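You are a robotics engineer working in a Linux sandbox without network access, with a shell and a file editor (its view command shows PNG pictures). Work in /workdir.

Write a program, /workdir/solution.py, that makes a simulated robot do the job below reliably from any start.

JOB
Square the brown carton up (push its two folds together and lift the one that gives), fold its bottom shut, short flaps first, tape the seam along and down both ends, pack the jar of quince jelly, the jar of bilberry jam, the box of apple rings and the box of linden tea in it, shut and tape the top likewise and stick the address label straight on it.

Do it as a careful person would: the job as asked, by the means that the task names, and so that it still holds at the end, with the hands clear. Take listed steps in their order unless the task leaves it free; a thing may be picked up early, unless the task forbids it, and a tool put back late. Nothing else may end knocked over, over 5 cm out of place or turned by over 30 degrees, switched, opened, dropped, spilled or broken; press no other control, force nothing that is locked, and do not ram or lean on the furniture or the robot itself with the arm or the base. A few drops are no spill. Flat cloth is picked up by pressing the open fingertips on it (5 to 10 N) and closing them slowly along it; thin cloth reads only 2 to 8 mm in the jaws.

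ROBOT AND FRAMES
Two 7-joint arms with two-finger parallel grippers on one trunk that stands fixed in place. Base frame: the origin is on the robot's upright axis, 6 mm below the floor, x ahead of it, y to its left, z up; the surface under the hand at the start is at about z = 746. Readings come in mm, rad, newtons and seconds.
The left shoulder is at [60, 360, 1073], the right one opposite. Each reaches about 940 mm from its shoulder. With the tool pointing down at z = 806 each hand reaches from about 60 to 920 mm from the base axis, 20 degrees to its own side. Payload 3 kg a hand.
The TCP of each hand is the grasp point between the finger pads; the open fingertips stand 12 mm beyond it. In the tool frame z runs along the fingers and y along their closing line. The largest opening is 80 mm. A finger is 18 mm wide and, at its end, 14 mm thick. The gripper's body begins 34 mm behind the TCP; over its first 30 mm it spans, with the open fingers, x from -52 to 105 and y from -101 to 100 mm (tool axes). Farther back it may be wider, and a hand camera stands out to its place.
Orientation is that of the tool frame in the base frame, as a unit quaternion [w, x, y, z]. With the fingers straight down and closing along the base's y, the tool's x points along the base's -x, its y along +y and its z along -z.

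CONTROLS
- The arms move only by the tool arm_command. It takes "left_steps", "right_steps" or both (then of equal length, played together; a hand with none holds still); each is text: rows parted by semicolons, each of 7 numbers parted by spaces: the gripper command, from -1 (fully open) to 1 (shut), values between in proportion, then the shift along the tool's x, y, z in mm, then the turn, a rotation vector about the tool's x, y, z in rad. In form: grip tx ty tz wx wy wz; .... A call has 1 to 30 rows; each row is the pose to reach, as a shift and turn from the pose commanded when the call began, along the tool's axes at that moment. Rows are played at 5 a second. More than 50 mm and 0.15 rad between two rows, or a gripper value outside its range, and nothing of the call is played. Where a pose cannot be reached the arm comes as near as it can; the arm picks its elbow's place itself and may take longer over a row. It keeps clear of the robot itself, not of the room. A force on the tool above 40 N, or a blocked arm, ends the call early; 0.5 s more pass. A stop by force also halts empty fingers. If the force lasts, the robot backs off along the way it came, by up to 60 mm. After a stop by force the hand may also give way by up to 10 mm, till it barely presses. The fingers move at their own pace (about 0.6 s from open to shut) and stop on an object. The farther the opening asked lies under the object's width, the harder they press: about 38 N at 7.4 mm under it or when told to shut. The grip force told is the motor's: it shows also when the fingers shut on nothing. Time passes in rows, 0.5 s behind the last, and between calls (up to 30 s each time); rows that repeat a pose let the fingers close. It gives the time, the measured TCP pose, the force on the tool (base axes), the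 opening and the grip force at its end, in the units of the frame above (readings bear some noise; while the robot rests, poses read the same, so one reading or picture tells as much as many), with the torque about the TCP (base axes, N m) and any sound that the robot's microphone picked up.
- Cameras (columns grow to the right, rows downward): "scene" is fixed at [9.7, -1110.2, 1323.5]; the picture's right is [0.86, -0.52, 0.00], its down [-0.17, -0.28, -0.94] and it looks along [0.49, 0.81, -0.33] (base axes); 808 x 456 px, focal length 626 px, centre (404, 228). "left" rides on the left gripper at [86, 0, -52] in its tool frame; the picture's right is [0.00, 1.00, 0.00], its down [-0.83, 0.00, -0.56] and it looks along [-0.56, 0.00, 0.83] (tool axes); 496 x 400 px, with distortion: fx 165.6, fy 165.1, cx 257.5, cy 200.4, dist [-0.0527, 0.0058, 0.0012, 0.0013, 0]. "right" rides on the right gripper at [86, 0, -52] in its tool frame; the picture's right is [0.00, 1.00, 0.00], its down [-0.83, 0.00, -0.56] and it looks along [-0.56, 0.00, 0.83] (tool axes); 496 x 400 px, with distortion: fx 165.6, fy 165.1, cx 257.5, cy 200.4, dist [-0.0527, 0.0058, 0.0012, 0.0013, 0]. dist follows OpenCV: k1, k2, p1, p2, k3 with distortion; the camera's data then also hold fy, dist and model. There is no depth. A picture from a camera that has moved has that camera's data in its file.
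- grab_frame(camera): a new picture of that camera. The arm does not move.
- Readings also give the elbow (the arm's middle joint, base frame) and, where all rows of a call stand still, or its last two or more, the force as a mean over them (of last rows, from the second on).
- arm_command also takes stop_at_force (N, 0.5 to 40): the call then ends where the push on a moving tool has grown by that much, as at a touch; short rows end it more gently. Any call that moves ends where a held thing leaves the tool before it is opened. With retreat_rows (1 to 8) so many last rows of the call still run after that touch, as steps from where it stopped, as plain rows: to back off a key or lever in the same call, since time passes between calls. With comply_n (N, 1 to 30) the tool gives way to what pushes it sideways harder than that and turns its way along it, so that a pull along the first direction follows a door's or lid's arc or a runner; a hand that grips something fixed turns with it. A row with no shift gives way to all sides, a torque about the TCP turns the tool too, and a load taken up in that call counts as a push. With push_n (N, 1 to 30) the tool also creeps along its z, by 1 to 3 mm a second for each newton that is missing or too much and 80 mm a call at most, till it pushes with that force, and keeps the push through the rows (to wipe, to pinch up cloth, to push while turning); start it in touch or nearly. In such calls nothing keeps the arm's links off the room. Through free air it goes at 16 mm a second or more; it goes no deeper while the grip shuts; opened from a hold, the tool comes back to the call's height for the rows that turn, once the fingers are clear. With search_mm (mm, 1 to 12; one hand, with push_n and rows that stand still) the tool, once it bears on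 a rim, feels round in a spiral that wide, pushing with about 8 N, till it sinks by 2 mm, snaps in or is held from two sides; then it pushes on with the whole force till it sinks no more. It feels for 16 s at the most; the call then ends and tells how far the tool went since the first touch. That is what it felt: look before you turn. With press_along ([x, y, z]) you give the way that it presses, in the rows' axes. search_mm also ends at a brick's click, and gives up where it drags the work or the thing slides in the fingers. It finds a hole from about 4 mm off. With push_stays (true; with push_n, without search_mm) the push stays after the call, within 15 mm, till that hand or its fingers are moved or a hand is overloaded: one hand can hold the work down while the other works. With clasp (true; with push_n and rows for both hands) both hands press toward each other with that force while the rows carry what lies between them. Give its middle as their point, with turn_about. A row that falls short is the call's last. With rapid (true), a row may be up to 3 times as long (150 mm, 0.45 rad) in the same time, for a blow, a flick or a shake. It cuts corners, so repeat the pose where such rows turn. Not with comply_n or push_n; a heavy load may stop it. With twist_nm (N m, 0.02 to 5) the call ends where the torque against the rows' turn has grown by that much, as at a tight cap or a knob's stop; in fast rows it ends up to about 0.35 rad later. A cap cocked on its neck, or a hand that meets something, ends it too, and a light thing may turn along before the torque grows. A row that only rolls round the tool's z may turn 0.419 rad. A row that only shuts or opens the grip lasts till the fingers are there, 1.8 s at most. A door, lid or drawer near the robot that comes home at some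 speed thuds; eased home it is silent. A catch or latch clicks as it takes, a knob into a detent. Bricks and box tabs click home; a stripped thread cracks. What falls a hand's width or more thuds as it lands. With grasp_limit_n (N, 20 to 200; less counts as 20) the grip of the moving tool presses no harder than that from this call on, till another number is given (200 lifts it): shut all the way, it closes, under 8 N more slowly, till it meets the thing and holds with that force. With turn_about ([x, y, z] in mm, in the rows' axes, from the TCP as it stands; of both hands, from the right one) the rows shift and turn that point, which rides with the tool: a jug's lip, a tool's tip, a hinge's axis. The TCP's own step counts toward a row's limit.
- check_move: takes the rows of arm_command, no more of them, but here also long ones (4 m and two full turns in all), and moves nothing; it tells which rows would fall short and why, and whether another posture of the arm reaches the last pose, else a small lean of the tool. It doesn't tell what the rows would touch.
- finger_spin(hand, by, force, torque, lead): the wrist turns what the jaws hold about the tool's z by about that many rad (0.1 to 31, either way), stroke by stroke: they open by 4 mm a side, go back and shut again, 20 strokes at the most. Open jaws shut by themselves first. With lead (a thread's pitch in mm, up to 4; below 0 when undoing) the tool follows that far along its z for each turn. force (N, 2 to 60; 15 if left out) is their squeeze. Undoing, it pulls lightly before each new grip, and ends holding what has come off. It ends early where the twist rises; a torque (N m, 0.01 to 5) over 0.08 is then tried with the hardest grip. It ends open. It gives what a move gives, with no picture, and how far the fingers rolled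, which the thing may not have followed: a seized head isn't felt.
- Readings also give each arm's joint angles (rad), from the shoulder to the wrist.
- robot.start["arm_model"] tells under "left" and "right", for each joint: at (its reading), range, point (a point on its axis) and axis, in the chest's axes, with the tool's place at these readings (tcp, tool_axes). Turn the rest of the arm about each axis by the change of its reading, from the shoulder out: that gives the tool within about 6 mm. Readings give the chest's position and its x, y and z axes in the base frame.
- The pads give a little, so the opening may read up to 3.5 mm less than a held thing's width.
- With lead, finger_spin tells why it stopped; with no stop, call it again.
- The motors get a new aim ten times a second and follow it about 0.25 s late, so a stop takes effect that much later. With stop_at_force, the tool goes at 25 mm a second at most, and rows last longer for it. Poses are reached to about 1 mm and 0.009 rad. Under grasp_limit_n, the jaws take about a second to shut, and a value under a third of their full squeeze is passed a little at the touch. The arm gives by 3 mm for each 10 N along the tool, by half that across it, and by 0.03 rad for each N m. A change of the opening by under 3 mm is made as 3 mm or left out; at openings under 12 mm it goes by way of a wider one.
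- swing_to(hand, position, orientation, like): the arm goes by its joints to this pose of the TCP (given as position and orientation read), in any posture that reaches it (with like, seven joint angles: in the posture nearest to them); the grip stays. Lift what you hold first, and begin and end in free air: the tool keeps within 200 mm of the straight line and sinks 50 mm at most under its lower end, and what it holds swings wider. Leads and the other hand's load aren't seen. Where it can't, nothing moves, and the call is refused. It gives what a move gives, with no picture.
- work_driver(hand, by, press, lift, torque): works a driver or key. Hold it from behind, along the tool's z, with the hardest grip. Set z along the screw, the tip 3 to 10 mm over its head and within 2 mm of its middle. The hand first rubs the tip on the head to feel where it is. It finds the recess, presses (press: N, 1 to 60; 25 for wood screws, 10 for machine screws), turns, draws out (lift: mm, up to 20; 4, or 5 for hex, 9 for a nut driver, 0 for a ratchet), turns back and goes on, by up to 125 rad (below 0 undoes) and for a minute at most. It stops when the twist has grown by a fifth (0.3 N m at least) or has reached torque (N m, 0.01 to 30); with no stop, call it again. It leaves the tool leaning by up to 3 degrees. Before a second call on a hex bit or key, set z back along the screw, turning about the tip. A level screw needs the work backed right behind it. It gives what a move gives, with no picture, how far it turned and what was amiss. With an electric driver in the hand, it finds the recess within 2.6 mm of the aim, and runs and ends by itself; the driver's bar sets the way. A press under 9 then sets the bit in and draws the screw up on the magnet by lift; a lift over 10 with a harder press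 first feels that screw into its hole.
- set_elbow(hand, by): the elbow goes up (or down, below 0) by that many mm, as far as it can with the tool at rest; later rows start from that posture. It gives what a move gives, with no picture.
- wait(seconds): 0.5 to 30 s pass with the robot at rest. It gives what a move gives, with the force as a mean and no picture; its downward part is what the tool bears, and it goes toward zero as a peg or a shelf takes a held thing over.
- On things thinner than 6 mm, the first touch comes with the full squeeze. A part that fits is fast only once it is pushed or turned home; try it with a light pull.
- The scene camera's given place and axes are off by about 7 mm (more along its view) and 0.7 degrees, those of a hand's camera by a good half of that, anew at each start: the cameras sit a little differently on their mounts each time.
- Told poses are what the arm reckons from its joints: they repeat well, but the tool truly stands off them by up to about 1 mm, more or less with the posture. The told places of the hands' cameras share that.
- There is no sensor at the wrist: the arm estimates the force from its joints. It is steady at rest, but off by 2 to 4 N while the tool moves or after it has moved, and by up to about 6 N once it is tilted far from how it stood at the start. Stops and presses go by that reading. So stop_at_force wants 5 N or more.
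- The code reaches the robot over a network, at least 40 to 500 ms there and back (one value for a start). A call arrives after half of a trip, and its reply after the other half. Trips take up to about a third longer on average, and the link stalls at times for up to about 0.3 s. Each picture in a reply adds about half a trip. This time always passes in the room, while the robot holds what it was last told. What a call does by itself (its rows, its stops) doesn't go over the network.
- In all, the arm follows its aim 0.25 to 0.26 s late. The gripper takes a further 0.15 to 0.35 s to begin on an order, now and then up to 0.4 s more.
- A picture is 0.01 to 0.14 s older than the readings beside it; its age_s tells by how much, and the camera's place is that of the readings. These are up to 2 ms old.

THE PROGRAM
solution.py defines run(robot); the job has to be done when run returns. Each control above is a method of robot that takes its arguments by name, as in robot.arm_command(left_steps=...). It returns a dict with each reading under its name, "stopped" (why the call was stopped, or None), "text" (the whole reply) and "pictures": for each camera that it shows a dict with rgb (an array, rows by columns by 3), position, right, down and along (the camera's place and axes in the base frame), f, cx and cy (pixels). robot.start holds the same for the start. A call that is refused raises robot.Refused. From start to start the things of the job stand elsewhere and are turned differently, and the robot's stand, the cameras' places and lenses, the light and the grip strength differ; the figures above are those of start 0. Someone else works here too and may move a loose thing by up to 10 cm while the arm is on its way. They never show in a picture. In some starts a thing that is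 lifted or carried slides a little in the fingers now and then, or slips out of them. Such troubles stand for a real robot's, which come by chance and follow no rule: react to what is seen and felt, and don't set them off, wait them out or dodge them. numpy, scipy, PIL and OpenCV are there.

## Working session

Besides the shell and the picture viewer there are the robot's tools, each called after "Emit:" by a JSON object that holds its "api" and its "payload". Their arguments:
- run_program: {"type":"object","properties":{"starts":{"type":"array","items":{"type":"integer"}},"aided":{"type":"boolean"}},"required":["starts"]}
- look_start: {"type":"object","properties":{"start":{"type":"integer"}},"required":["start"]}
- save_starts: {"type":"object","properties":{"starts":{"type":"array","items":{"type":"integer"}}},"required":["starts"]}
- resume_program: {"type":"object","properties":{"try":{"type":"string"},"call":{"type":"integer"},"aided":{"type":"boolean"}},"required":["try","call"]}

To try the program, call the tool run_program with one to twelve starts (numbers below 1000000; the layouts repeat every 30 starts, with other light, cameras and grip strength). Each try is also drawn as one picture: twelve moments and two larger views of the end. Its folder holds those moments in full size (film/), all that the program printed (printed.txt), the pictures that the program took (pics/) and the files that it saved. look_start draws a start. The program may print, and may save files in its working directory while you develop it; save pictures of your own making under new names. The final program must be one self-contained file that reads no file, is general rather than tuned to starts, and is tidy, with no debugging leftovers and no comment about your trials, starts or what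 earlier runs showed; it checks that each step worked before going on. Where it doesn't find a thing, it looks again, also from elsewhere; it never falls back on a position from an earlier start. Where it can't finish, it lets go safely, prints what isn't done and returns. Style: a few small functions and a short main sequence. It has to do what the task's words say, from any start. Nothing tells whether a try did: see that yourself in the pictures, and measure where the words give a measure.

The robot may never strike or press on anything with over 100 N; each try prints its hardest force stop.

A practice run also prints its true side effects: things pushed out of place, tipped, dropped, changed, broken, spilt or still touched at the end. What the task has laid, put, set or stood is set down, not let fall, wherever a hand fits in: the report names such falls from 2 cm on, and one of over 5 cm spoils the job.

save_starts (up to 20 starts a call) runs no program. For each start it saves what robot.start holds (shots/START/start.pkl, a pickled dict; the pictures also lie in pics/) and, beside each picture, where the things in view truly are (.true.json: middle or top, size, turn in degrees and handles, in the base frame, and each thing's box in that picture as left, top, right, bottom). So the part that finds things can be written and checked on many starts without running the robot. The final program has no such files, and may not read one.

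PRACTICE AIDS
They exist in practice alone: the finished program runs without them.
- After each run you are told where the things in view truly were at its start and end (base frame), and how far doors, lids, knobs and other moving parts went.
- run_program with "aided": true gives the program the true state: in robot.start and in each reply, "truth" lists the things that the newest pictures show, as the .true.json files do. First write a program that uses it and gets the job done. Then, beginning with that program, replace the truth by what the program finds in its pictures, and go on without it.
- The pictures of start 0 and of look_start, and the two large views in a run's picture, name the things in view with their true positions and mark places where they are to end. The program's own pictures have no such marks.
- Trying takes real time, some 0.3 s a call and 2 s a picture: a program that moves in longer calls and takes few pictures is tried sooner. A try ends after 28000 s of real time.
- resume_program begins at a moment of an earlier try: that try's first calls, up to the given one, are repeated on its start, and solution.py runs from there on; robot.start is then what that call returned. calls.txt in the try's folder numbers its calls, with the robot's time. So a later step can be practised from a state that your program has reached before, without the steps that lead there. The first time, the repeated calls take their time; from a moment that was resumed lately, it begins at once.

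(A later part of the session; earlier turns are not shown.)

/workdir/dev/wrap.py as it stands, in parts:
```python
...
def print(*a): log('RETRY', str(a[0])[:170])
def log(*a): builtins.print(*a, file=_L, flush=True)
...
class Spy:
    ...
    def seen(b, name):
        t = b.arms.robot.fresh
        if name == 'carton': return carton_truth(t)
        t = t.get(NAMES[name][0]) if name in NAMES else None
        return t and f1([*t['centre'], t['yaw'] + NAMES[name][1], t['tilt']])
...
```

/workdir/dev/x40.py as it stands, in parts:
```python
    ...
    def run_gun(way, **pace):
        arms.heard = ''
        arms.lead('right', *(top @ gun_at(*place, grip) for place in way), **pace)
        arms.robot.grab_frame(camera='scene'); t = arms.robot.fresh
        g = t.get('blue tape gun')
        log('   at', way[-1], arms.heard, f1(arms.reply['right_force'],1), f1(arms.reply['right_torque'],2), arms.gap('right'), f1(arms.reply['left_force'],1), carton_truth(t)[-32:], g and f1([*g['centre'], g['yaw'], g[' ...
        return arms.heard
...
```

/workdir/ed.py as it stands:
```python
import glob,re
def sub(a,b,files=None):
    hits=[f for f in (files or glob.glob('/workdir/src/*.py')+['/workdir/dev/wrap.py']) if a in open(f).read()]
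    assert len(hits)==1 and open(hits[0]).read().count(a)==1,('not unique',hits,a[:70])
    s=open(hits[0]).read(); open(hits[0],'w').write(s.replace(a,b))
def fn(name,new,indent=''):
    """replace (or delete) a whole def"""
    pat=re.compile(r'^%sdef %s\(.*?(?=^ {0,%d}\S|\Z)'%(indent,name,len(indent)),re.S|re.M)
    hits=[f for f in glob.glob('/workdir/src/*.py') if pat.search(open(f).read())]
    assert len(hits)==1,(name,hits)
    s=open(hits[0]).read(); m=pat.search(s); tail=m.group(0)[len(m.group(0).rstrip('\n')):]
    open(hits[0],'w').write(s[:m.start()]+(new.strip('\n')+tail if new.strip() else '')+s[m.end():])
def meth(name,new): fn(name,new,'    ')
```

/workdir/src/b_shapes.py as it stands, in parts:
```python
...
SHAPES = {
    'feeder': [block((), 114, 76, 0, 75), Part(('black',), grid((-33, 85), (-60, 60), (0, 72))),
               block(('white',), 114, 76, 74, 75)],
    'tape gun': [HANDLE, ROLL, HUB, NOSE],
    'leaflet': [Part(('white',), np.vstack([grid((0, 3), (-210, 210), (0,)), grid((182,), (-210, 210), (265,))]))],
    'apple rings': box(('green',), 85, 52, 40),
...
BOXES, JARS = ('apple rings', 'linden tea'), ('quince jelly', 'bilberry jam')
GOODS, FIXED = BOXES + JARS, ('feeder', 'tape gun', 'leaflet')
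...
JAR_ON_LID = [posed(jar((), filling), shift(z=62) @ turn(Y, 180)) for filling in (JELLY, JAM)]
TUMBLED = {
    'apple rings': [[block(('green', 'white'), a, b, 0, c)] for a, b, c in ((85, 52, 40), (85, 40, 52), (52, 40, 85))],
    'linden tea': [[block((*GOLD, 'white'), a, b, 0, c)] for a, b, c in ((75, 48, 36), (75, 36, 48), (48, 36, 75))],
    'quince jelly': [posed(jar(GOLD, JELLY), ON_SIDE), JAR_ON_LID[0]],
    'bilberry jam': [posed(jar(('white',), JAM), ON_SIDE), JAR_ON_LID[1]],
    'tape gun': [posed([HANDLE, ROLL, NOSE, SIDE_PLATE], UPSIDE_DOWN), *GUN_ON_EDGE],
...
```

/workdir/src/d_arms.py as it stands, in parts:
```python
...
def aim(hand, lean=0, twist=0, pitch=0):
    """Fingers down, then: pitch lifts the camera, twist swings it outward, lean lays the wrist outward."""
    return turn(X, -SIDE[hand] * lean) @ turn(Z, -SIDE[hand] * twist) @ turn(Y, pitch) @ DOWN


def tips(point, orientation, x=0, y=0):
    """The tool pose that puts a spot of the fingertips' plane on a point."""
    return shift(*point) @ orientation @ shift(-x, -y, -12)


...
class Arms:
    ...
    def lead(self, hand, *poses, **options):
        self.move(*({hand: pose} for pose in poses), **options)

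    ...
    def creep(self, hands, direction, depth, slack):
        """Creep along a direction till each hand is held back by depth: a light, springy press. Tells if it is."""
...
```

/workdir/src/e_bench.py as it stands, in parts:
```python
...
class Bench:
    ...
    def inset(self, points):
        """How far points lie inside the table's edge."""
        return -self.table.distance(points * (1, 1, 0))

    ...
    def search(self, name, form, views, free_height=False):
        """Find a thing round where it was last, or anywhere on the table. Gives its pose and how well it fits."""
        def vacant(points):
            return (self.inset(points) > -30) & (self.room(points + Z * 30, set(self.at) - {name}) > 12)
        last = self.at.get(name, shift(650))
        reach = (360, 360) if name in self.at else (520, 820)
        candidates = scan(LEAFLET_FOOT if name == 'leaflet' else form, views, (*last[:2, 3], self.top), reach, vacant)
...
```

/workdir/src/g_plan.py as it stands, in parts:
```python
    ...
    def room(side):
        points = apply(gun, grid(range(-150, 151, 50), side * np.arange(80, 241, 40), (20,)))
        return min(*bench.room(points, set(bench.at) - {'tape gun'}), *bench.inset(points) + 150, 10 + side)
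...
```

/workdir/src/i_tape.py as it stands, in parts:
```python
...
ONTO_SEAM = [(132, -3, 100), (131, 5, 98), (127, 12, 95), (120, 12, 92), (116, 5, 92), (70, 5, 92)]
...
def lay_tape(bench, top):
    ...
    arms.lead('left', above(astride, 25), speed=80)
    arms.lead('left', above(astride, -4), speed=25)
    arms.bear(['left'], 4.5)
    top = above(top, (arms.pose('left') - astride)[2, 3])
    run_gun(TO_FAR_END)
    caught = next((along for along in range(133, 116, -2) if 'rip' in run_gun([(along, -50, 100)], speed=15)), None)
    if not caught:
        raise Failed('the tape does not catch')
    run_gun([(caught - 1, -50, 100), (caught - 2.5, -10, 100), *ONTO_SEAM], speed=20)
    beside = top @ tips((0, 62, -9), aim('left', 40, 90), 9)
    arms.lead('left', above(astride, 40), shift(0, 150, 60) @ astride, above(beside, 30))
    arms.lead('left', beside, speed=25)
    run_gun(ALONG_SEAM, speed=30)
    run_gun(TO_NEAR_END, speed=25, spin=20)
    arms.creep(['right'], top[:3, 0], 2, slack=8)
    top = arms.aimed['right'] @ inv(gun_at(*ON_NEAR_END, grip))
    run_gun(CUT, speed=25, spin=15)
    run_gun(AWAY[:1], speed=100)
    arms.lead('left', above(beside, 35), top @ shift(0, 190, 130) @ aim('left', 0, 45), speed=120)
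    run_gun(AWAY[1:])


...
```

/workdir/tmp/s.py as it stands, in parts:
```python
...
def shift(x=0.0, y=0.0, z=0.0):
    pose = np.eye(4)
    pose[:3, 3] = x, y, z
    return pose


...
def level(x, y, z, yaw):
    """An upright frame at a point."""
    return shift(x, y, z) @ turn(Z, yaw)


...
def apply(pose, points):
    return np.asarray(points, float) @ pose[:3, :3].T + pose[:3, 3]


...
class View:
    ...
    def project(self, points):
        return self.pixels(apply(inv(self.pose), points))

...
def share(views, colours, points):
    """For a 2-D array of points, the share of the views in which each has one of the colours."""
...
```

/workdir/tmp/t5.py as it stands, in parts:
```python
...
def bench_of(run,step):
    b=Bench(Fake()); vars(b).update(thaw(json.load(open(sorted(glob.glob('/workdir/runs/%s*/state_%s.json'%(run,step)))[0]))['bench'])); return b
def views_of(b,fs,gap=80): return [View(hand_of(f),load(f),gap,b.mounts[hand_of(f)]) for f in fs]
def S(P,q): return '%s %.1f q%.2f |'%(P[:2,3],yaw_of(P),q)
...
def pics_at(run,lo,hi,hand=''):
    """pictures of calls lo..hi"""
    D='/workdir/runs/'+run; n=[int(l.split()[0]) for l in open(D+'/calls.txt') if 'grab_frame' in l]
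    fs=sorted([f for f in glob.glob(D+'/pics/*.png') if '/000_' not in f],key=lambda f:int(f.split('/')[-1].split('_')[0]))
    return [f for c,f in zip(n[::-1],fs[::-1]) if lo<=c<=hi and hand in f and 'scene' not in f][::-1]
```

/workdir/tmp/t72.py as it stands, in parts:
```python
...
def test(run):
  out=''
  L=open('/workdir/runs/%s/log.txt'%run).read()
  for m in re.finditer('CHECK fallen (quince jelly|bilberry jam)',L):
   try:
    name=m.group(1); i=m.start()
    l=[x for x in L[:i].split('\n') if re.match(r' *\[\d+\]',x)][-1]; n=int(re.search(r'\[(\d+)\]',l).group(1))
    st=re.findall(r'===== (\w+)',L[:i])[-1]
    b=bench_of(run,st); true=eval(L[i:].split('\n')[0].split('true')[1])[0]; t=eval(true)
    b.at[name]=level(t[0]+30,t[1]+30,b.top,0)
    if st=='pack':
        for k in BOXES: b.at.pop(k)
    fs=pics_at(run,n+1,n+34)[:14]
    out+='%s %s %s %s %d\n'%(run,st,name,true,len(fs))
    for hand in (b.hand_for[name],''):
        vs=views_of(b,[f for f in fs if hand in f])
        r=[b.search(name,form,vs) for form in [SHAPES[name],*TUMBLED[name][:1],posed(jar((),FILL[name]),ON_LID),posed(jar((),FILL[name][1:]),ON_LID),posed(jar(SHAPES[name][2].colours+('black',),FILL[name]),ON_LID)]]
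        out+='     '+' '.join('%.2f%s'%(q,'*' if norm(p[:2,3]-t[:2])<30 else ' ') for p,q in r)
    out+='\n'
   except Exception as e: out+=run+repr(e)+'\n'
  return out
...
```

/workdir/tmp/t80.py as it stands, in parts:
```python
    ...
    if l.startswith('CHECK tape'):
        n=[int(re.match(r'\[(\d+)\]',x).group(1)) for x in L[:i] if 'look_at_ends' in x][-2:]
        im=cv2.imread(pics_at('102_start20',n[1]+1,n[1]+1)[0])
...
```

```bash
cd /workdir && python3 - <<'E'
import glob,re,collections
D=collections.defaultdict(list)
for f in sorted(glob.glob('runs/0[89]*/log.txt')+glob.glob('runs/10[0-3]*/log.txt')):
    L=open(f).read().split('\n')
    for i,l in enumerate(L[:-3]):
        if '<genexpr>>run_gun' in l and 'genexpr' not in L[i+1]:
            m=re.search(r'e\([^,]*,[^,]*,([^)]*)\) F\([^,]*,[^,]*,([^)]*)',L[i+3]); D[int(m.group(1))].append(int(m.group(2)))
for k in sorted(D): print(k,len(D[k]),sorted(D[k])[::max(1,len(D[k])//8)])
E
cat src/g_plan.py
```

```text
4 1 [15]
5 21 [12, 12, 13, 13, 14, 14, 14, 15, 16, 16, 17]
6 43 [10, 15, 16, 16, 17, 18, 18, 20, 23]
7 31 [14, 15, 16, 17, 18, 18, 19, 20, 20, 22, 28]
8 3 [26, 33, 37]
9 2 [36, 38]
# ------------------------------------------------------------------ where to work

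# The places (x, y, yaw) of the carton at which the arms can do each part of the work, and the ideal one.
# For taping they lie on an arc about the right shoulder, where neither the wrist nor the elbow comes to its end.
PLACES = {'squaring': ([(x, y, yaw) for x, y, yaw in grid(range(435, 631, 15), range(-80, 141, 15), range(-18, 19, 3))
                        if x - max(6 * yaw, -3 * yaw) > 430], (530, 50, 0)),
          'folding': (grid(range(440, 601, 10), range(-90, 61, 10), (0,)), (510, 0, 0)),
          'taping': ([(60 + r * cos(a), r * sin(a) - 360, a + 54) for r in range(620, 671, 10) for a in range(34, 58)],
                     (510, 90, 99))}


def filled(corners, spacing):
    """Points that fill the box round some corners."""
    return grid(*(np.linspace(low, high, int((high - low) / spacing) + 2)
                  for low, high in zip(corners.min(0), corners.max(0))))


def hand_cloud(poses, gap=80, spacing=12):
    points = np.vstack([filled(part, spacing) for part in hand_parts(gap)])
    return np.vstack([apply(pose, points) for pose in poses])


def thinned(*clouds):
    """Fewer points for the same space; they stay dense near the table, where things stand."""
    points = np.vstack(clouds)
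    cells = np.where(points[:, 2:] < 90, 12, 36)
    return points[np.unique((points / cells).round() * cells, axis=0, return_index=True)[1]]


def spaces():
    """The space that each part of the work takes up, as points in the carton's frame."""
    squaring = [*both(fold_side).values(), fold_push('left', 92), flap_tuck(80), *both(clasp, 105, -45, 18).values()]
    folding = [pose for poses in (both(clasp, 104, -180, 18), both(clasp, 86, 0, 18),
                                  both(long_pinch, 70, frame=shift(z=WALL))) for pose in poses.values()]
    labelling = [turn(Z, 90) @ above(LABEL_PLACE, 18) @ label_pinch(tilt=9)]
    taping = [level(0, 0, TOP_RIM + CARD, -90) @ gun_at(*place) for place in (TO_FAR_END[-1], CUT[0], CUT[-1])]
    gun = apply(inv(GUN_GRIP), np.vstack([part.corners for part in SHAPES['tape gun']]))
    return {'squaring': thinned(apply(inv(FLAT_TO_TUBE), filled(FLAT[0].corners, 30)), hand_cloud(squaring)),
            'folding': thinned(*(disc(0, 0, r, 10, 100) for r in (50, 100, 152)), hand_cloud(folding + labelling)),
            'taping': thinned(filled(TOP_UP[0].corners, 30), *(apply(pose, gun) for pose in taping), hand_cloud(taping))}


def choose_spot(bench, space, places, ideal):
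    """The place near the ideal one that keeps a space clear of what stays put, with the carton well on the table."""
    def cost(place):
        spot = level(*place[:2], bench.top, place[2])
        room = bench.room(apply(spot, space), FIXED).min()
        tight = max(0, 25 - room) + 3 * max(0, 8 - room) + 2 * max(0, 115 - bench.inset(spot[:3, 3]))
        return tight + norm(np.subtract(place, ideal) * (1, 1, 6)) / 12
    x, y, yaw = min(places, key=cost)
    return level(x, y, bench.top, yaw)


def slide_path(bench, start, goal):
    """Poses that take the flat carton to a goal, by the way that keeps it farthest from what stays put."""
    sheet = filled(FLAT[0].corners, 30)[::2]
    spin = wrap(yaw_of(goal) - yaw_of(start))

    def path(x, y, part):
        via = shift(x, y) @ start @ turn(Z, part * spin)
        return [between(a, b, t) for a, b in ((start, via), (via, goal)) for t in np.linspace(1 / 6, 1, 6)]

    def cost(poses):
        room = bench.room(np.array([apply(pose, sheet) for pose in poses]), FIXED).min(1)
        middles = np.array([start, *poses])[:, :3, 3]
        return (np.sum(np.maximum(0, 20 - room) ** 2) + np.sum(np.maximum(0, 100 - bench.inset(middles)) ** 2)
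                + norm(np.diff(middles, axis=0), axis=1).sum())
    return min((path(*via) for via in grid(range(-120, 81, 40), range(-120, 121, 40), (0, .5))), key=cost)


def plan(bench):
    """Choose where to square, fold and tape the carton. Gives the points that have to be clear for that."""
    space = spaces()
    bench.spots = {work: choose_spot(bench, space[work], *PLACES[work]) for work in space}
    start = bench.at['carton']
    path = [start] + slide_path(bench, start, bench.spots['squaring'] @ inv(FLAT_TO_TUBE))
    return np.vstack([*(apply(bench.spots[work], space[work]) for work in space),
                      thinned(*(apply(pose, filled(FLAT[0].corners, 30)) for pose in path)),
                      hand_cloud([bench.at['tape gun'] @ GUN_GRIP])])


# ------------------------------------------------------------------ carrying the goods


def size_of(bench, name):
    return np.ptp(np.vstack([part.corners for part in bench.shapes[name]]), axis=0)


def width_of(bench, name):
    """How wide a thing is where it is gripped."""
    return 22 if name == 'tape gun' else 44 if name in JARS else size_of(bench, name)[1]


def grip_room(bench, name, grip):
    """The least distance of the open hand at a grip from any other thing, the table or a wall beside it."""
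    points = hand_cloud([grip, above(grip, 60)], width_of(bench, name) + 20, 20)
    sideways = bench.inset(points * Y + bench.table.corners.mean(0) * X)
    return np.min([bench.room(points, set(bench.at) - {name}), points[:, 2] - bench.top + 8, sideways + 80])


def grip_cost(bench, name, grip):
    """Near zero for a grip that is easy to reach, shuts level and leaves room to every other thing."""
    hand, room = bench.hand_for[name], grip_room(bench, name, grip)
    return (max(strain(hand, grip), strain(hand, grip @ DRAWN_BACK)) + abs(twist_of(hand, grip) - 20) / 90
            + 50 * abs(grip[2, 1]) + max(0, 15 - room) + 10 * max(0, 7 - room))


def grips_on(bench, name):
    """The grips on the gun's handle, on a jar's end or across a box. A lying or hemmed-in jar is taken aslant."""
    lying = bench.overturned(name) and bench.shapes[name] not in JAR_ON_LID
    if name == 'tape gun':
        grips = [UPSIDE_DOWN @ grip for grip in BEHIND_PLATE] if lying else [shift(4) @ GUN_GRIP]
    elif lying:
        grips = ON_LYING_LID
    else:
        yaws = range(0, 360, 15 if name in JARS else 180)
        grips = [level(0, 0, size_of(bench, name)[2] - 5, yaw) @ DOWN for yaw in yaws]
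    if name in JARS and all(grip_room(bench, name, bench.at[name] @ grip) < 4 for grip in grips):
        grips = [shift(-40 * lying) @ grip @ turn(Y, tilt) for grip in grips for tilt in (-44, -22, 22, 44)]
    return [eased(bench.hand_for[name], bench.at[name] @ grip) for grip in grips]


def choose_grip(bench, name):
    return min(grips_on(bench, name), key=lambda grip: grip_cost(bench, name, grip))


def cramped(bench, name, grip):
    """Whether a grip is too near to other things or, for the gun, to the robot."""
    return grip_room(bench, name, grip) < 4 or name == 'tape gun' and reach_to('right', grip[:3, 3]) < 310


def drag_clear(bench, name, grip):
    """Drag a thing under the shut fingertips to where there is room for a grip."""
    arms, hand, start = bench.arms, bench.hand_for[name], bench.at[name]
    body = apply(start, np.vstack([filled(part.corners, 25) for part in bench.shapes[name]]))
    highest = max((part.corners for part in bench.shapes[name]), key=lambda corners: corners[:, 2].max())

    def cost(way):
        room = bench.room(body + np.linspace(way / 6, way, 6)[:, None], set(bench.at) - {name}).min(1)
        tight = np.maximum(0, 6 - room).sum() + max(0, 50 - bench.inset(start[:3, 3] + way))
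        near = max(0, 380 - reach_to(hand, grip[:3, 3] + way))
        return 5 * tight + near + grip_cost(bench, name, shift(*way) @ grip) + norm(way) / 10
    way = shift(*min(grid(range(-160, 161, 20), range(-160, 161, 20), (0,)), key=cost))
    spot = *highest.mean(0)[:2], highest[:, 2].max()
    press = min((start @ tips(spot, turn(Z, yaw) @ DOWN) for yaw in range(0, 360, 30)),
                key=lambda pose: grip_cost(bench, name, pose) + grip_cost(bench, name, way @ pose))
    arms.opening[hand] = 0
    bench.travel({hand: above(press, 12)}, 150)
    arms.lead(hand, press, speed=10)
    press = arms.bear([hand], 2.5)[hand]
    arms.lead(hand, way @ press, stop_at_force=25)
    arms.lead(hand, above(way @ press, 60), speed=50)
    bench.at[name] = way @ start


def tip_gun(bench):
    """Lay the gun over by its roll where it stands on edge: onto its side plate, if there is room."""
    arms, gun = bench.arms, bench.at['tape gun']

    def room(side):
        points = apply(gun, grid(range(-150, 151, 50), side * np.arange(80, 241, 40), (20,)))
        return min(*bench.room(points, set(bench.at) - {'tape gun'}), *bench.inset(points) + 150, 10 + side)
    side = max((1, -1), key=room)
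    foot = gun @ shift(y=side * 28)
    grip = min((gun @ level(0, 0, 97, yaw) @ DOWN for yaw in (0, 180)), key=lambda pose: strain('right', pose))
    bench.travel({'right': above(grip, 60)})
    arms.feel('right', grip)
    arms.grip(['right'], 0)
    arms.lead('right', *(foot @ turn(X, -side * angle) @ inv(foot) @ grip for angle in (17, 34, 50)), spin=20)
    arms.let_go(['right'])
    bench.find_lost('tape gun')


def close_in(bench, name):
    """Come down round a thing and shut the fingers; the gun's handle is slid along till its roll bears on them."""
    arms, hand, width = bench.arms, bench.hand_for[name], width_of(bench, name)
    back = shift(*bench.at[name][:3, 0] * (0 if name in GOODS else -16))
    arms.opening[hand] = width + 20
    bench.travel({hand: above(back @ choose_grip(bench, name), 45)}, 130)
    if name in GOODS and not (bench.in_place(name, bench.look([hand]), within=6) or bench.overturned(name)):
        raise Blocked(f'the {name} has moved')
    grip = min(grips_on(bench, name), key=lambda pose: apart(pose, arms.aimed[hand]))
    arms.feel(hand, back @ grip)
    if name not in GOODS:
        arms.grip([hand], width + 8)
        arms.lead(hand, grip, speed=25)
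    arms.grip([hand], 0, 20 if name in GOODS else 200)
    if not -5 < arms.gap(hand) - width < (10 if name in JARS else 5):
        raise Blocked(f'the {name} is not between the fingers')
    return grip


def take(bench, name):
    """Grip a thing, wherever it has got to meanwhile. Gives the grip."""
    for _ in range(6):
        bench.arms.opening[bench.hand_for[name]] = 80
        if bench.shapes[name] in GUN_ON_EDGE:
            tip_gun(bench)
            continue
        bench.approach(name, lambda: {bench.hand_for[name]: above(choose_grip(bench, name), 85)})
        grip = choose_grip(bench, name)
        try:
            if name in JARS or not cramped(bench, name, grip):
                return close_in(bench, name)
            drag_clear(bench, name, grip)
        except Blocked:
            bench.arms.let_go([bench.hand_for[name]])
            bench.locate(name)
    raise Failed(f'the {name} could not be gripped')


def set_down(bench, name, held, place, hand):
    """Stand a held thing on the table and let go of it."""
    grip = place @ inv(held)
    bench.travel({hand: above(grip, 40)})
    bench.arms.feel(hand, grip, 20)
    bench.arms.let_go([hand])
    bench.at[name] = place


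def parking_place(bench, name, held):
    """A place for a held thing near by, well on the table and out of the way."""
    start, hand, others = bench.at[name], bench.hand_for[name], set(bench.at) - {name}
    spots = grid(range(280, 960, 20), SIDE[hand] * np.arange(0, 700, 20), (bench.top,))
    inset, work = bench.inset(spots), KDTree(bench.busy).query(spots + Z * 45)[0]
    rough = (4 * np.maximum(0, 75 - work) + 2 * np.maximum(0, 85 - bench.room(spots + Z * 10, others))
             + 4 * np.maximum(0, 40 - inset) + np.maximum(0, 150 - inset) / 4
             + np.maximum(0, reach_to(hand, spots) - 720) + norm(spots - start[:3, 3], axis=1) / 30)
    grips = [inv(held), ON_LYING_LID[0]] if bench.overturned(name) else [inv(held)]
    body = filled(bench.shapes[name][0].corners, 25)

    def cost(index, place):
        tight = max(0, 15 - bench.room(apply(place, body), others).min())
        return (rough[index] + 20 * tight + abs(yaw_of(inv(start) @ place)) / 40
                + 2 * sum(grip_cost(bench, name, place @ grip) for grip in grips))
    options = [(index, level(*spots[index], yaw_of(start) + spin))
               for index in np.argsort(rough)[:80:2] for spin in range(-180, 180, 30)]
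    return min(options, key=lambda option: cost(*option))[1]


def turn_gun_over(bench, held):
    """Pass the overturned gun to the left hand, which takes it from the other side and lays it down."""
    arms, name = bench.arms, 'tape gun'
    space = thinned(*(filled(part.corners, 30) for part in SHAPES[name]), hand_cloud([SECOND_GRIP]))

    def cost(place):
        room = bench.room(apply(place, space), set(bench.at) - {name}).min()
        return strain('left', place @ SECOND_GRIP) - min(room, bench.inset(place[:3, 3]) - 40)
    places = grid(range(400, 701, 30), range(-330, -119, 30), (bench.top,), range(-20, 101, 20))
    place = min((level(*place) for place in places), key=cost)
    hanging = shift(*place[:2, 3], bench.top + 260) @ turn(Y, 90) @ turn(X, -90)
    bench.travel({'right': hanging @ inv(held), 'left': hanging @ SECOND_GRIP @ shift(z=-90)})
    arms.lead('left', hanging @ SECOND_GRIP, speed=50)
    arms.grip(['left'], 0)
    if abs(arms.gap('left') - width_of(bench, name)) > 5:
        arms.let_go(['left'])
        raise Failed('the left hand has missed the gun')
    arms.let_go(['right'])
    bench.shapes[name] = SHAPES[name]
    arms.lead('right', shift(y=-150) @ arms.aimed['right'])
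    bench.home(['right'], 560)
    set_down(bench, name, inv(SECOND_GRIP), place, 'left')
    bench.home(['left'])


def righted(bench, name, held):
    """The form and the pose in the hand with which an overturned jar is set down: from lid to side to foot."""
    if bench.shapes[name] in JAR_ON_LID:
        if held[2, 2] < -cos(10):
            return TUMBLED[name][0], inv(LAYING_OVER)
    elif inv(held)[0, 3] > 0:
        return SHAPES[name], held @ ON_SIDE
    return bench.shapes[name], held


def carry(bench, name, use=None):
    """Pick a thing up for use(hand, held), with held its pose in the hand, or else to set it aside.

    What slips is fetched again, what had to be taken askew is set down for a fresh grip, and the gun is put back.
    """
    arms, origin = bench.arms, None
    for _ in range(8):
        grip = take(bench, name)
        hand, held = bench.hand_for[name], inv(grip) @ bench.at[name]
        origin = bench.at[name] if origin is None or name in GOODS else origin
        try:
            arms.lead(hand, above(grip, 100), speed=100)
            if bench.overturned(name) and name not in JARS:
                turn_gun_over(bench, held @ UPSIDE_DOWN)
                continue
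            if bench.overturned(name):
                bench.shapes[name], held = righted(bench, name, held)
            elif use and name not in GOODS:
                use(hand, held)
                use = None
            elif use and held[2, 2] < -cos(3):
                return use(hand, held)
            set_down(bench, name, held, parking_place(bench, name, held) if name in GOODS else origin, hand)
            if not use and not bench.overturned(name):
                return
        except Slipped:
            arms.opening = dict.fromkeys(SIDE, 80)
            bench.at[name] = level(*arms.pose(hand)[:2, 3], bench.top, yaw_of(arms.pose(hand) @ held))
            bench.find_lost(name)
        except Failed:
            bench.home()
            set_down(bench, name, held, origin, hand)
            raise
    raise Failed(f'the {name} keeps slipping')


def make_room(bench):
    """Set aside the goods that stand where the work is to be done, or nearly out of reach."""
    bench.busy = plan(bench)
    for name in sorted(GOODS, key=lambda name: -size_of(bench, name)[2]):
        if bench.room(bench.busy, [name]).min() < 18 or stretch(bench.hand_for[name], choose_grip(bench, name)) > 680:
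            bench.home()
            carry(bench, name)
            bench.locate(name)
```

```bash
cd /workdir && python3 - <<'E'
from ed import *
sub("run_gun([(caught - 1, -50, 100), (caught - 2.5, -10, 100), *ONTO_SEAM], speed=20)","run_gun([(caught - 6, -50, 100), (caught - 6, -10, 100), *ONTO_SEAM], speed=20)")
sub("tips((0, 62, -9), aim('left', 40, 90), 9)","tips((0, 62, -7), aim('left', 40, 90), 9)")
sub("""    arms.lead('left', beside, speed=25)
""","""    arms.lead('left', beside, speed=25)
    arms.creep(['left'], -Z, 6, slack=0)
""")
E
cat tmp/env.py; grep -h "CHECK fallen" runs/{072,074,075,082,084,085,091,094,096,097,098,100,101,102}*/log.txt | wc -l; grep -n "CHECK fallen bil\|CHECK drop\|in_place bil" runs/102_start114/log.txt runs/102_start18/log.txt | cut -c1-200 | head -30
```

```text
import glob,json,time,sys
exec(''.join(open(f).read() for f in sorted(glob.glob('/workdir/src/*.py'))))
np.set_printoptions(precision=1,suppress=True,linewidth=200)
def load(f):
    p=json.load(open(f[:-4]+'.json')); p['rgb']=cv2.imread(f)[...,::-1].copy(); return p
def handpics(D): return sorted([f for f in glob.glob(D+'/pics/*.png') if 'scene' not in f],key=lambda f:int(f.split('/')[-1].split('_')[0]))
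def hand_of(f): return 'left' if 'left' in f else 'right'
def true_poses(T):
    zt=min(t['foot_top_z'][0] for t in T.values() if 'foot_top_z' in t); P={}
    for n,m,dy,dx in(('apple rings','box of apple rings',90,0),('linden tea','box of linden tea',90,0),('quince jelly','jar of quince jelly',0,0),('bilberry jam','jar of bilberry jam',0,0),('feeder','address label',90,0),('tape gun','blue tape gun',0,0),('leaflet','leaflet',90,-96)):
        if m in T: P[n]=level(*T[m]['centre'][:2],zt,T[m]['yaw']+dy)@shift(dx)
    ci=T['brown carton inside']; P['flat carton']=level(*ci['top'][:2],zt,ci['yaw']+90)@shift(44.5,-85)
    return zt,P
174
runs/102_start114/log.txt:10:CHECK drop at (380,401,891)
runs/102_start114/log.txt:28:   [76] in_place bilberry jam True (.93,.93) (525.5,-188.7,170.5) true (527,-188,765,90,0)
runs/102_start114/log.txt:30:   [78] in_place bilberry jam True (.84,.84) (524.9,-188.6,169.4) true (527,-188,765,90,0)
runs/102_start114/log.txt:34:CHECK drop at (548,-225,1064)
runs/102_start114/log.txt:37:CHECK fallen bilberry jam (0.36,0.39,0.54) (52,52,62) (704.7,-201.7,-168.7) true ['(654,-129,765,139,180)']
runs/102_start114/log.txt:39:   [110] in_place bilberry jam False (.31,.38) (704.7,-201.7,-168.7) true (654,-129,765,139,180)
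runs/102_start114/log.txt:40:CHECK fallen bilberry jam (0.38,0.38,0.52) (52,52,62) (704.2,-202.3,-166.3) true ['(654,-129,765,139,180)']
runs/102_start114/log.txt:42:   [138] in_place bilberry jam False (.31,.35) (704.2,-202.3,-166.3) true (654,-129,765,139,180)
runs/102_start114/log.txt:43:CHECK fallen bilberry jam (0.37,0.38,0.53) (52,52,62) (704.4,-202.2,-168.9) true ['(654,-129,765,139,180)']
runs/102_start114/log.txt:45:   [166] in_place bilberry jam False (.33,.36) (704.4,-202.2,-168.9) true (654,-129,765,139,180)
runs/102_start114/log.txt:46:CHECK fallen bilberry jam (0.38,0.37,0.50) (52,52,62) (704.6,-202.4,-168.8) true ['(654,-129,765,139,180)']
runs/102_start114/log.txt:58:CHECK drop at (640,281,891)
runs/102_start114/log.txt:76:   [255] in_place bilberry jam False (.31,.39) (704.6,-202.4,-168.8) true (654,-129,765,139,180)
runs/102_start114/log.txt:77:CHECK fallen bilberry jam (0.36,0.38,0.49) (52,52,62) (703.7,-202.1,-169.4) true ['(654,-129,765,139,180)']
runs/102_start114/log.txt:79:   [283] in_place bilberry jam False (.33,.35) (703.7,-202.1,-169.4) true (654,-129,765,139,180)
runs/102_start114/log.txt:80:CHECK fallen bilberry jam (0.38,0.37,0.52) (52,52,62) (704.6,-202.1,-168.6) true ['(654,-129,765,139,180)']
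runs/102_start114/log.txt:82:   [311] in_place bilberry jam False (.33,.36) (704.6,-202.1,-168.6) true (654,-129,765,139,180)
runs/102_start114/log.txt:83:CHECK fallen bilberry jam (0.37,0.38,0.56) (52,52,62) (703.6,-202.3,-167.8) true ['(654,-129,765,139,180)']
runs/102_start114/log.txt:103:CHECK drop at (574,253,891)
runs/102_start114/log.txt:121:   [436] in_place bilberry jam False (.33,.38) (703.6,-202.3,-167.8) true (654,-129,765,139,180)
runs/102_start114/log.txt:122:CHECK fallen bilberry jam (0.35,0.38,0.50) (52,52,62) (704.0,-202.2,-167.0) true ['(654,-129,765,139,180)']
runs/102_start114/log.txt:124:   [464] in_place bilberry jam False (.31,.38) (704.0,-202.2,-167.0) true (654,-129,765,139,180)
runs/102_start114/log.txt:125:CHECK fallen bilberry jam (0.36,0.38,0.48) (52,52,62) (704.2,-202.1,-168.5) true ['(654,-129,765,139,180)']
runs/102_start114/log.txt:127:   [492] in_place bilberry jam False (.31,.36) (704.2,-202.1,-168.5) true (654,-129,765,139,180)
runs/102_start114/log.txt:128:CHECK fallen bilberry jam (0.35,0.39,0.51) (52,52,62) (704.1,-201.9,-168.3) true ['(654,-129,765,139,180)']
runs/102_start18/log.txt:11:CHECK drop at (490,390,1075)
runs/102_start18/log.txt:29:   [77] in_place bilberry jam True (.82,.82) (459.1,-303.4,-166.5) true (459,-304,776,0,0)
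runs/102_start18/log.txt:31:   [79] in_place bilberry jam True (.81,.81) (457.4,-303.8,-173.2) true (459,-304,776,0,0)
runs/102_start18/log.txt:35:CHECK drop at (495,-310,1075)
runs/102_start18/log.txt:38:CHECK fallen bilberry jam (0.43,0.48,0.28) (52,52,62) (771.4,-183.2,-171.5) true ['(518,-302,771,113,90)']
```

```bash
cd /workdir && python3 - <<'E'
from ed import *
sub("""            return (self.inset(points) > -30) & (self.room(points + Z * 30, set(self.at) - {name}) > 12)
        last = self.at.get(name, shift(650))
""","""            free = (self.inset(points) > -30) & (self.room(points + Z * 30, others) > 12)
            if name in GOODS:
                free &= (self.room(points, others & {'leaflet'}) > 12) & (share(views, ('table',), points + Z * 12) < .6)
            return free
        last, others = self.at.get(name, shift(650)), set(self.at) - {name}
""")
E
cd tmp; cat > t83.py <<'E'
from t5 import *
from multiprocessing import Pool
cv2.setNumThreads(1)
def cases():
  for f in sorted(glob.glob('/workdir/runs/0[7-9]*/log.txt')+glob.glob('/workdir/runs/10*/log.txt')):
    run=f.split('/')[-2]; L=open(f).read(); seen=set()
    for m in re.finditer('CHECK fallen (quince jelly|bilberry jam|apple rings|linden tea)',L):
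        i=m.start(); line=L[i:].split('\n')[0]
        true=eval(line.split('true')[1])
        if not true or true[0] in seen: continue
        seen.add(true[0]); yield run,m.group(1),i,line,eval(true[0])
def test(c):
   run,name,i,line,t=c; L=open('/workdir/runs/%s/log.txt'%run).read()
   try:
    l=[x for x in L[:i].split('\n') if re.match(r' *\[\d+\]',x)][-1]; n=int(re.search(r'\[(\d+)\]',l).group(1))
    st=re.findall(r'===== (\w+)',L[:i])[-1]
    b=bench_of(run,st)
    for k in GOODS:
        if k!=name and (st=='pack' or norm(b.at[k][:2,3]-t[:2])<60): b.at.pop(k,0)
    b.at[name]=level(t[0]+30,t[1]+30,b.top,0)
    fs=pics_at(run,n+1,n+34)[:14]
    vs=views_of(b,[f for f in fs if b.hand_for[name] in f])
    forms=[SHAPES[name],*TUMBLED[name]]
    r=[b.search(name,form,vs) for form in forms]
    k=np.argmax([q+.13*(f is SHAPES[name])-.13*(f in JAR_ON_LID) for (p,q),f in zip(r,forms)])
    sh=share(vs,('table',),np.array([[[t[0],t[1],b.top+12]]]))[0,0]
    ok=norm(r[k][0][:2,3]-t[:2])<20 and (name in BOXES or k==round(t[4]/90))
    return ok,sh,'%s %s %s %s n%d table%.2f pick%d '%(run,st,name,t,len(fs),sh,k)+' '.join('%.2f%s'%(q,'*' if norm(p[:2,3]-t[:2])<30 else ' ') for p,q in r), max([q for p,q in r if norm(p[:2,3]-t[:2])>40]+[0]),name
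   except Exception as e: return False,0,run+repr(e),0,name
R=Pool(8).map(test,list(cases()))
print(len(R),sum(r[0] for r in R))
for r in R:
    if not r[0] or r[1]>.3 or (r[4]=='bilberry jam' and r[3]>.33): print(r[0],r[2])
E
time OMP_NUM_THREADS=1 python3 t83.py
```

```text
75 67
True 075_start52 make_room bilberry jam (534, -300, 772, -97, 0) n14 table0.00 pick0 0.90* 0.39  0.67*
False 084_start49IndexError('list index out of range')
False 084_start52IndexError('list index out of range')
False 084_start52IndexError('list index out of range')
False 085_start52IndexError('list index out of range')
False 085_start69IndexError('list index out of range')
False 102_start114 drop_goods bilberry jam (654, -129, 765, 139, 180) n14 table0.00 pick0 0.81  0.38* 0.53*
False 102_start28 drop_goods quince jelly (-247, 609, 32, -129, 90) n14 table0.00 pick0 0.00  0.00  0.00 
False 102_start54 drop_goods quince jelly (458, 363, 842, 143, 1) n2 table0.00 pick1 0.00  0.25  0.33 
real	1m21.035s
user	2m33.994s
sys	0m4.920s
```

```bash
cd /workdir/tmp && cat > t84.py <<'E'
from t5 import *
ims=[]
for run,n,t in (('102_start114',84,(654,-129)),('102_start18',85,(518,-302))):
    L=open('/workdir/runs/%s/log.txt'%run).read(); i=L.index('CHECK fallen bil')
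    l=[x for x in L[:i].split('\n') if re.match(r' *\[\d+\]',x)][-1]; n=int(re.search(r'\[(\d+)\]',l).group(1))
    name='bilberry jam'; b=bench_of(run,'drop_goods'); print({k:v[:2,3] for k,v in b.at.items()})
    b.at[name]=level(t[0]+30,t[1]+30,b.top,0)
    fs=pics_at(run,n+1,n+34)[:14]; vs=views_of(b,[f for f in fs if 'right' in f])
    r=[b.search(name,f,vs) for f in [SHAPES[name],*TUMBLED[name]]]
    print([S(*x) for x in r])
    row=[]
    for v in (vs[0],vs[1],vs[-1]):
        im=v.rgb[...,::-1].copy()
        for p in v.project(apply(r[0][0],SHAPES[name][2].corners)): cv2.circle(im,tuple(map(int,p)),0,(0,0,255))
        row.append(im)
    ims.append(np.hstack(row))
cv2.imwrite('m.png',np.vstack(ims))
E
python3 t84.py
```

```text
{'feeder': array([498.8, 383.1]), 'tape gun': array([ 474.8, -439.5]), 'leaflet': array([ 720.1, -103.7]), 'apple rings': array([ 317.2, -298.3]), 'linden tea': array([304.6, 292.9]), 'quince jelly': array([379.5, 400.3]), 'bilberry jam': array([ 526.7, -188.2]), 'carton': array([457.2,  46.6])}
['[319.4 258.7] -172.8 q0.81 |', '[ 657.1 -122.4] -119.1 q0.38 |', '[ 651.  -131.9] -161.1 q0.53 |']
{'feeder': array([591.6, 269.5]), 'tape gun': array([ 550. , -464.3]), 'leaflet': array([781.1, -82.7]), 'apple rings': array([ 367.4, -350.8]), 'linden tea': array([487.4, 275.7]), 'quince jelly': array([399. , 298.1]), 'bilberry jam': array([ 459.8, -303. ]), 'carton': array([482.5, -54.1])}
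['[849.8  61. ] -166.3 q0.20 |', '[ 518.1 -300.8] 22.2 q0.48 |', '[ 516.2 -305.2] 178.3 q0.29 |']
```

View /workdir/tmp/m.png

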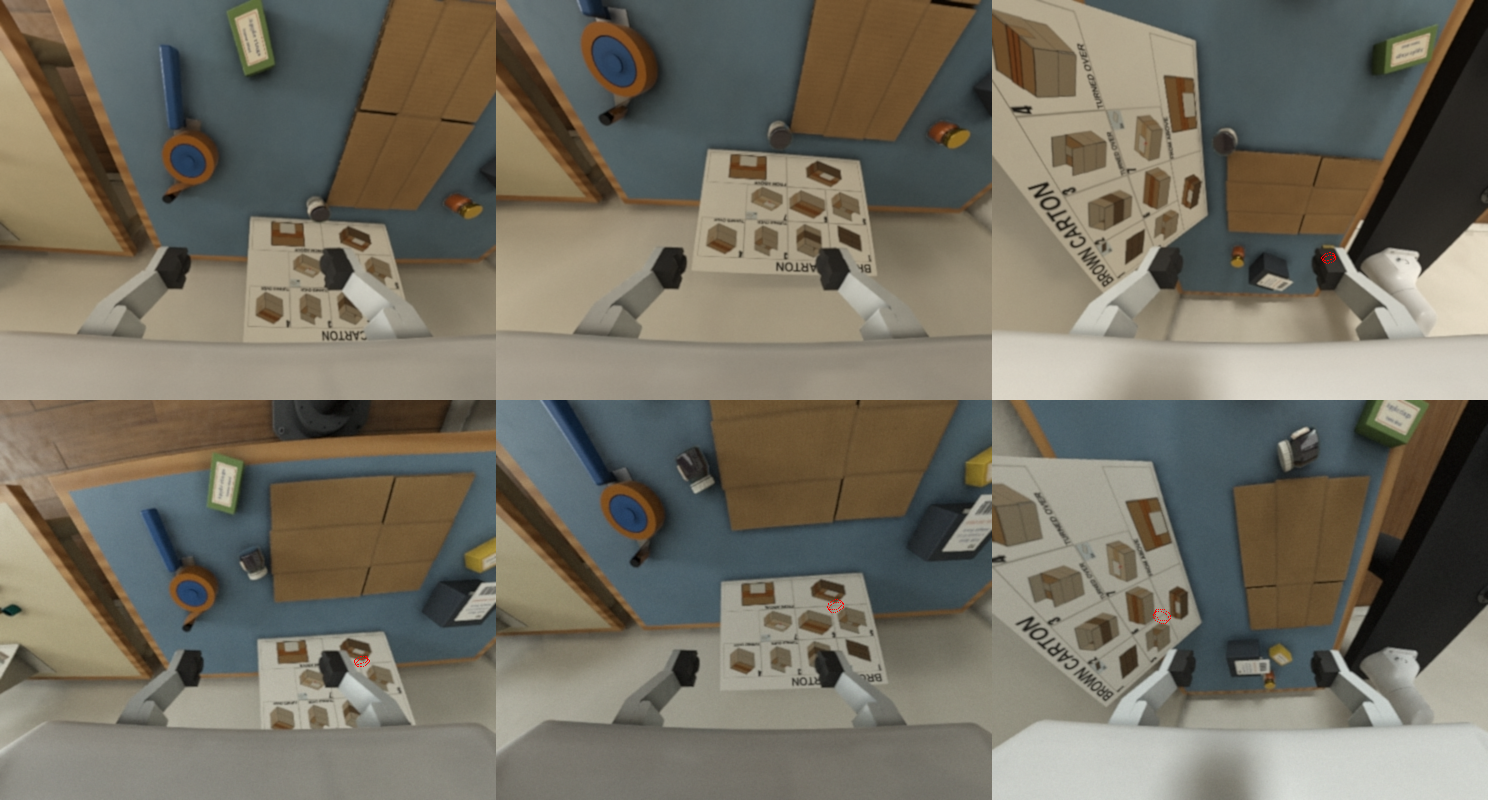

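```bash
cd /workdir/tmp && cat >> t84.py <<'E'
E
sed -i "s/^    row=\[\]/    print([len(edges(v,SHAPES[name][2],r[0][0],5)) for v in vs], b.room(r[0][0][:3,3]+Z*30,['linden tea']))\n    row=[]/" t84.py && python3 t84.py
```

```text
{'feeder': array([498.8, 383.1]), 'tape gun': array([ 474.8, -439.5]), 'leaflet': array([ 720.1, -103.7]), 'apple rings': array([ 317.2, -298.3]), 'linden tea': array([304.6, 292.9]), 'quince jelly': array([379.5, 400.3]), 'bilberry jam': array([ 526.7, -188.2]), 'carton': array([457.2,  46.6])}
['[319.4 258.7] -172.8 q0.81 |', '[ 657.1 -122.4] -119.1 q0.38 |', '[ 651.  -131.9] -161.1 q0.53 |']
[0, 0, 0, 0, 80, 80, 0] -4.802984031874246
{'feeder': array([591.6, 269.5]), 'tape gun': array([ 550. , -464.3]), 'leaflet': array([781.1, -82.7]), 'apple rings': array([ 367.4, -350.8]), 'linden tea': array([487.4, 275.7]), 'quince jelly': array([399. , 298.1]), 'bilberry jam': array([ 459.8, -303. ]), 'carton': array([482.5, -54.1])}
['[849.8  61. ] -166.3 q0.20 |', '[ 518.1 -300.8] 22.2 q0.48 |', '[ 516.2 -305.2] 178.3 q0.29 |']
[0, 80, 80, 80, 80, 0, 80] 360.9720987606502
```

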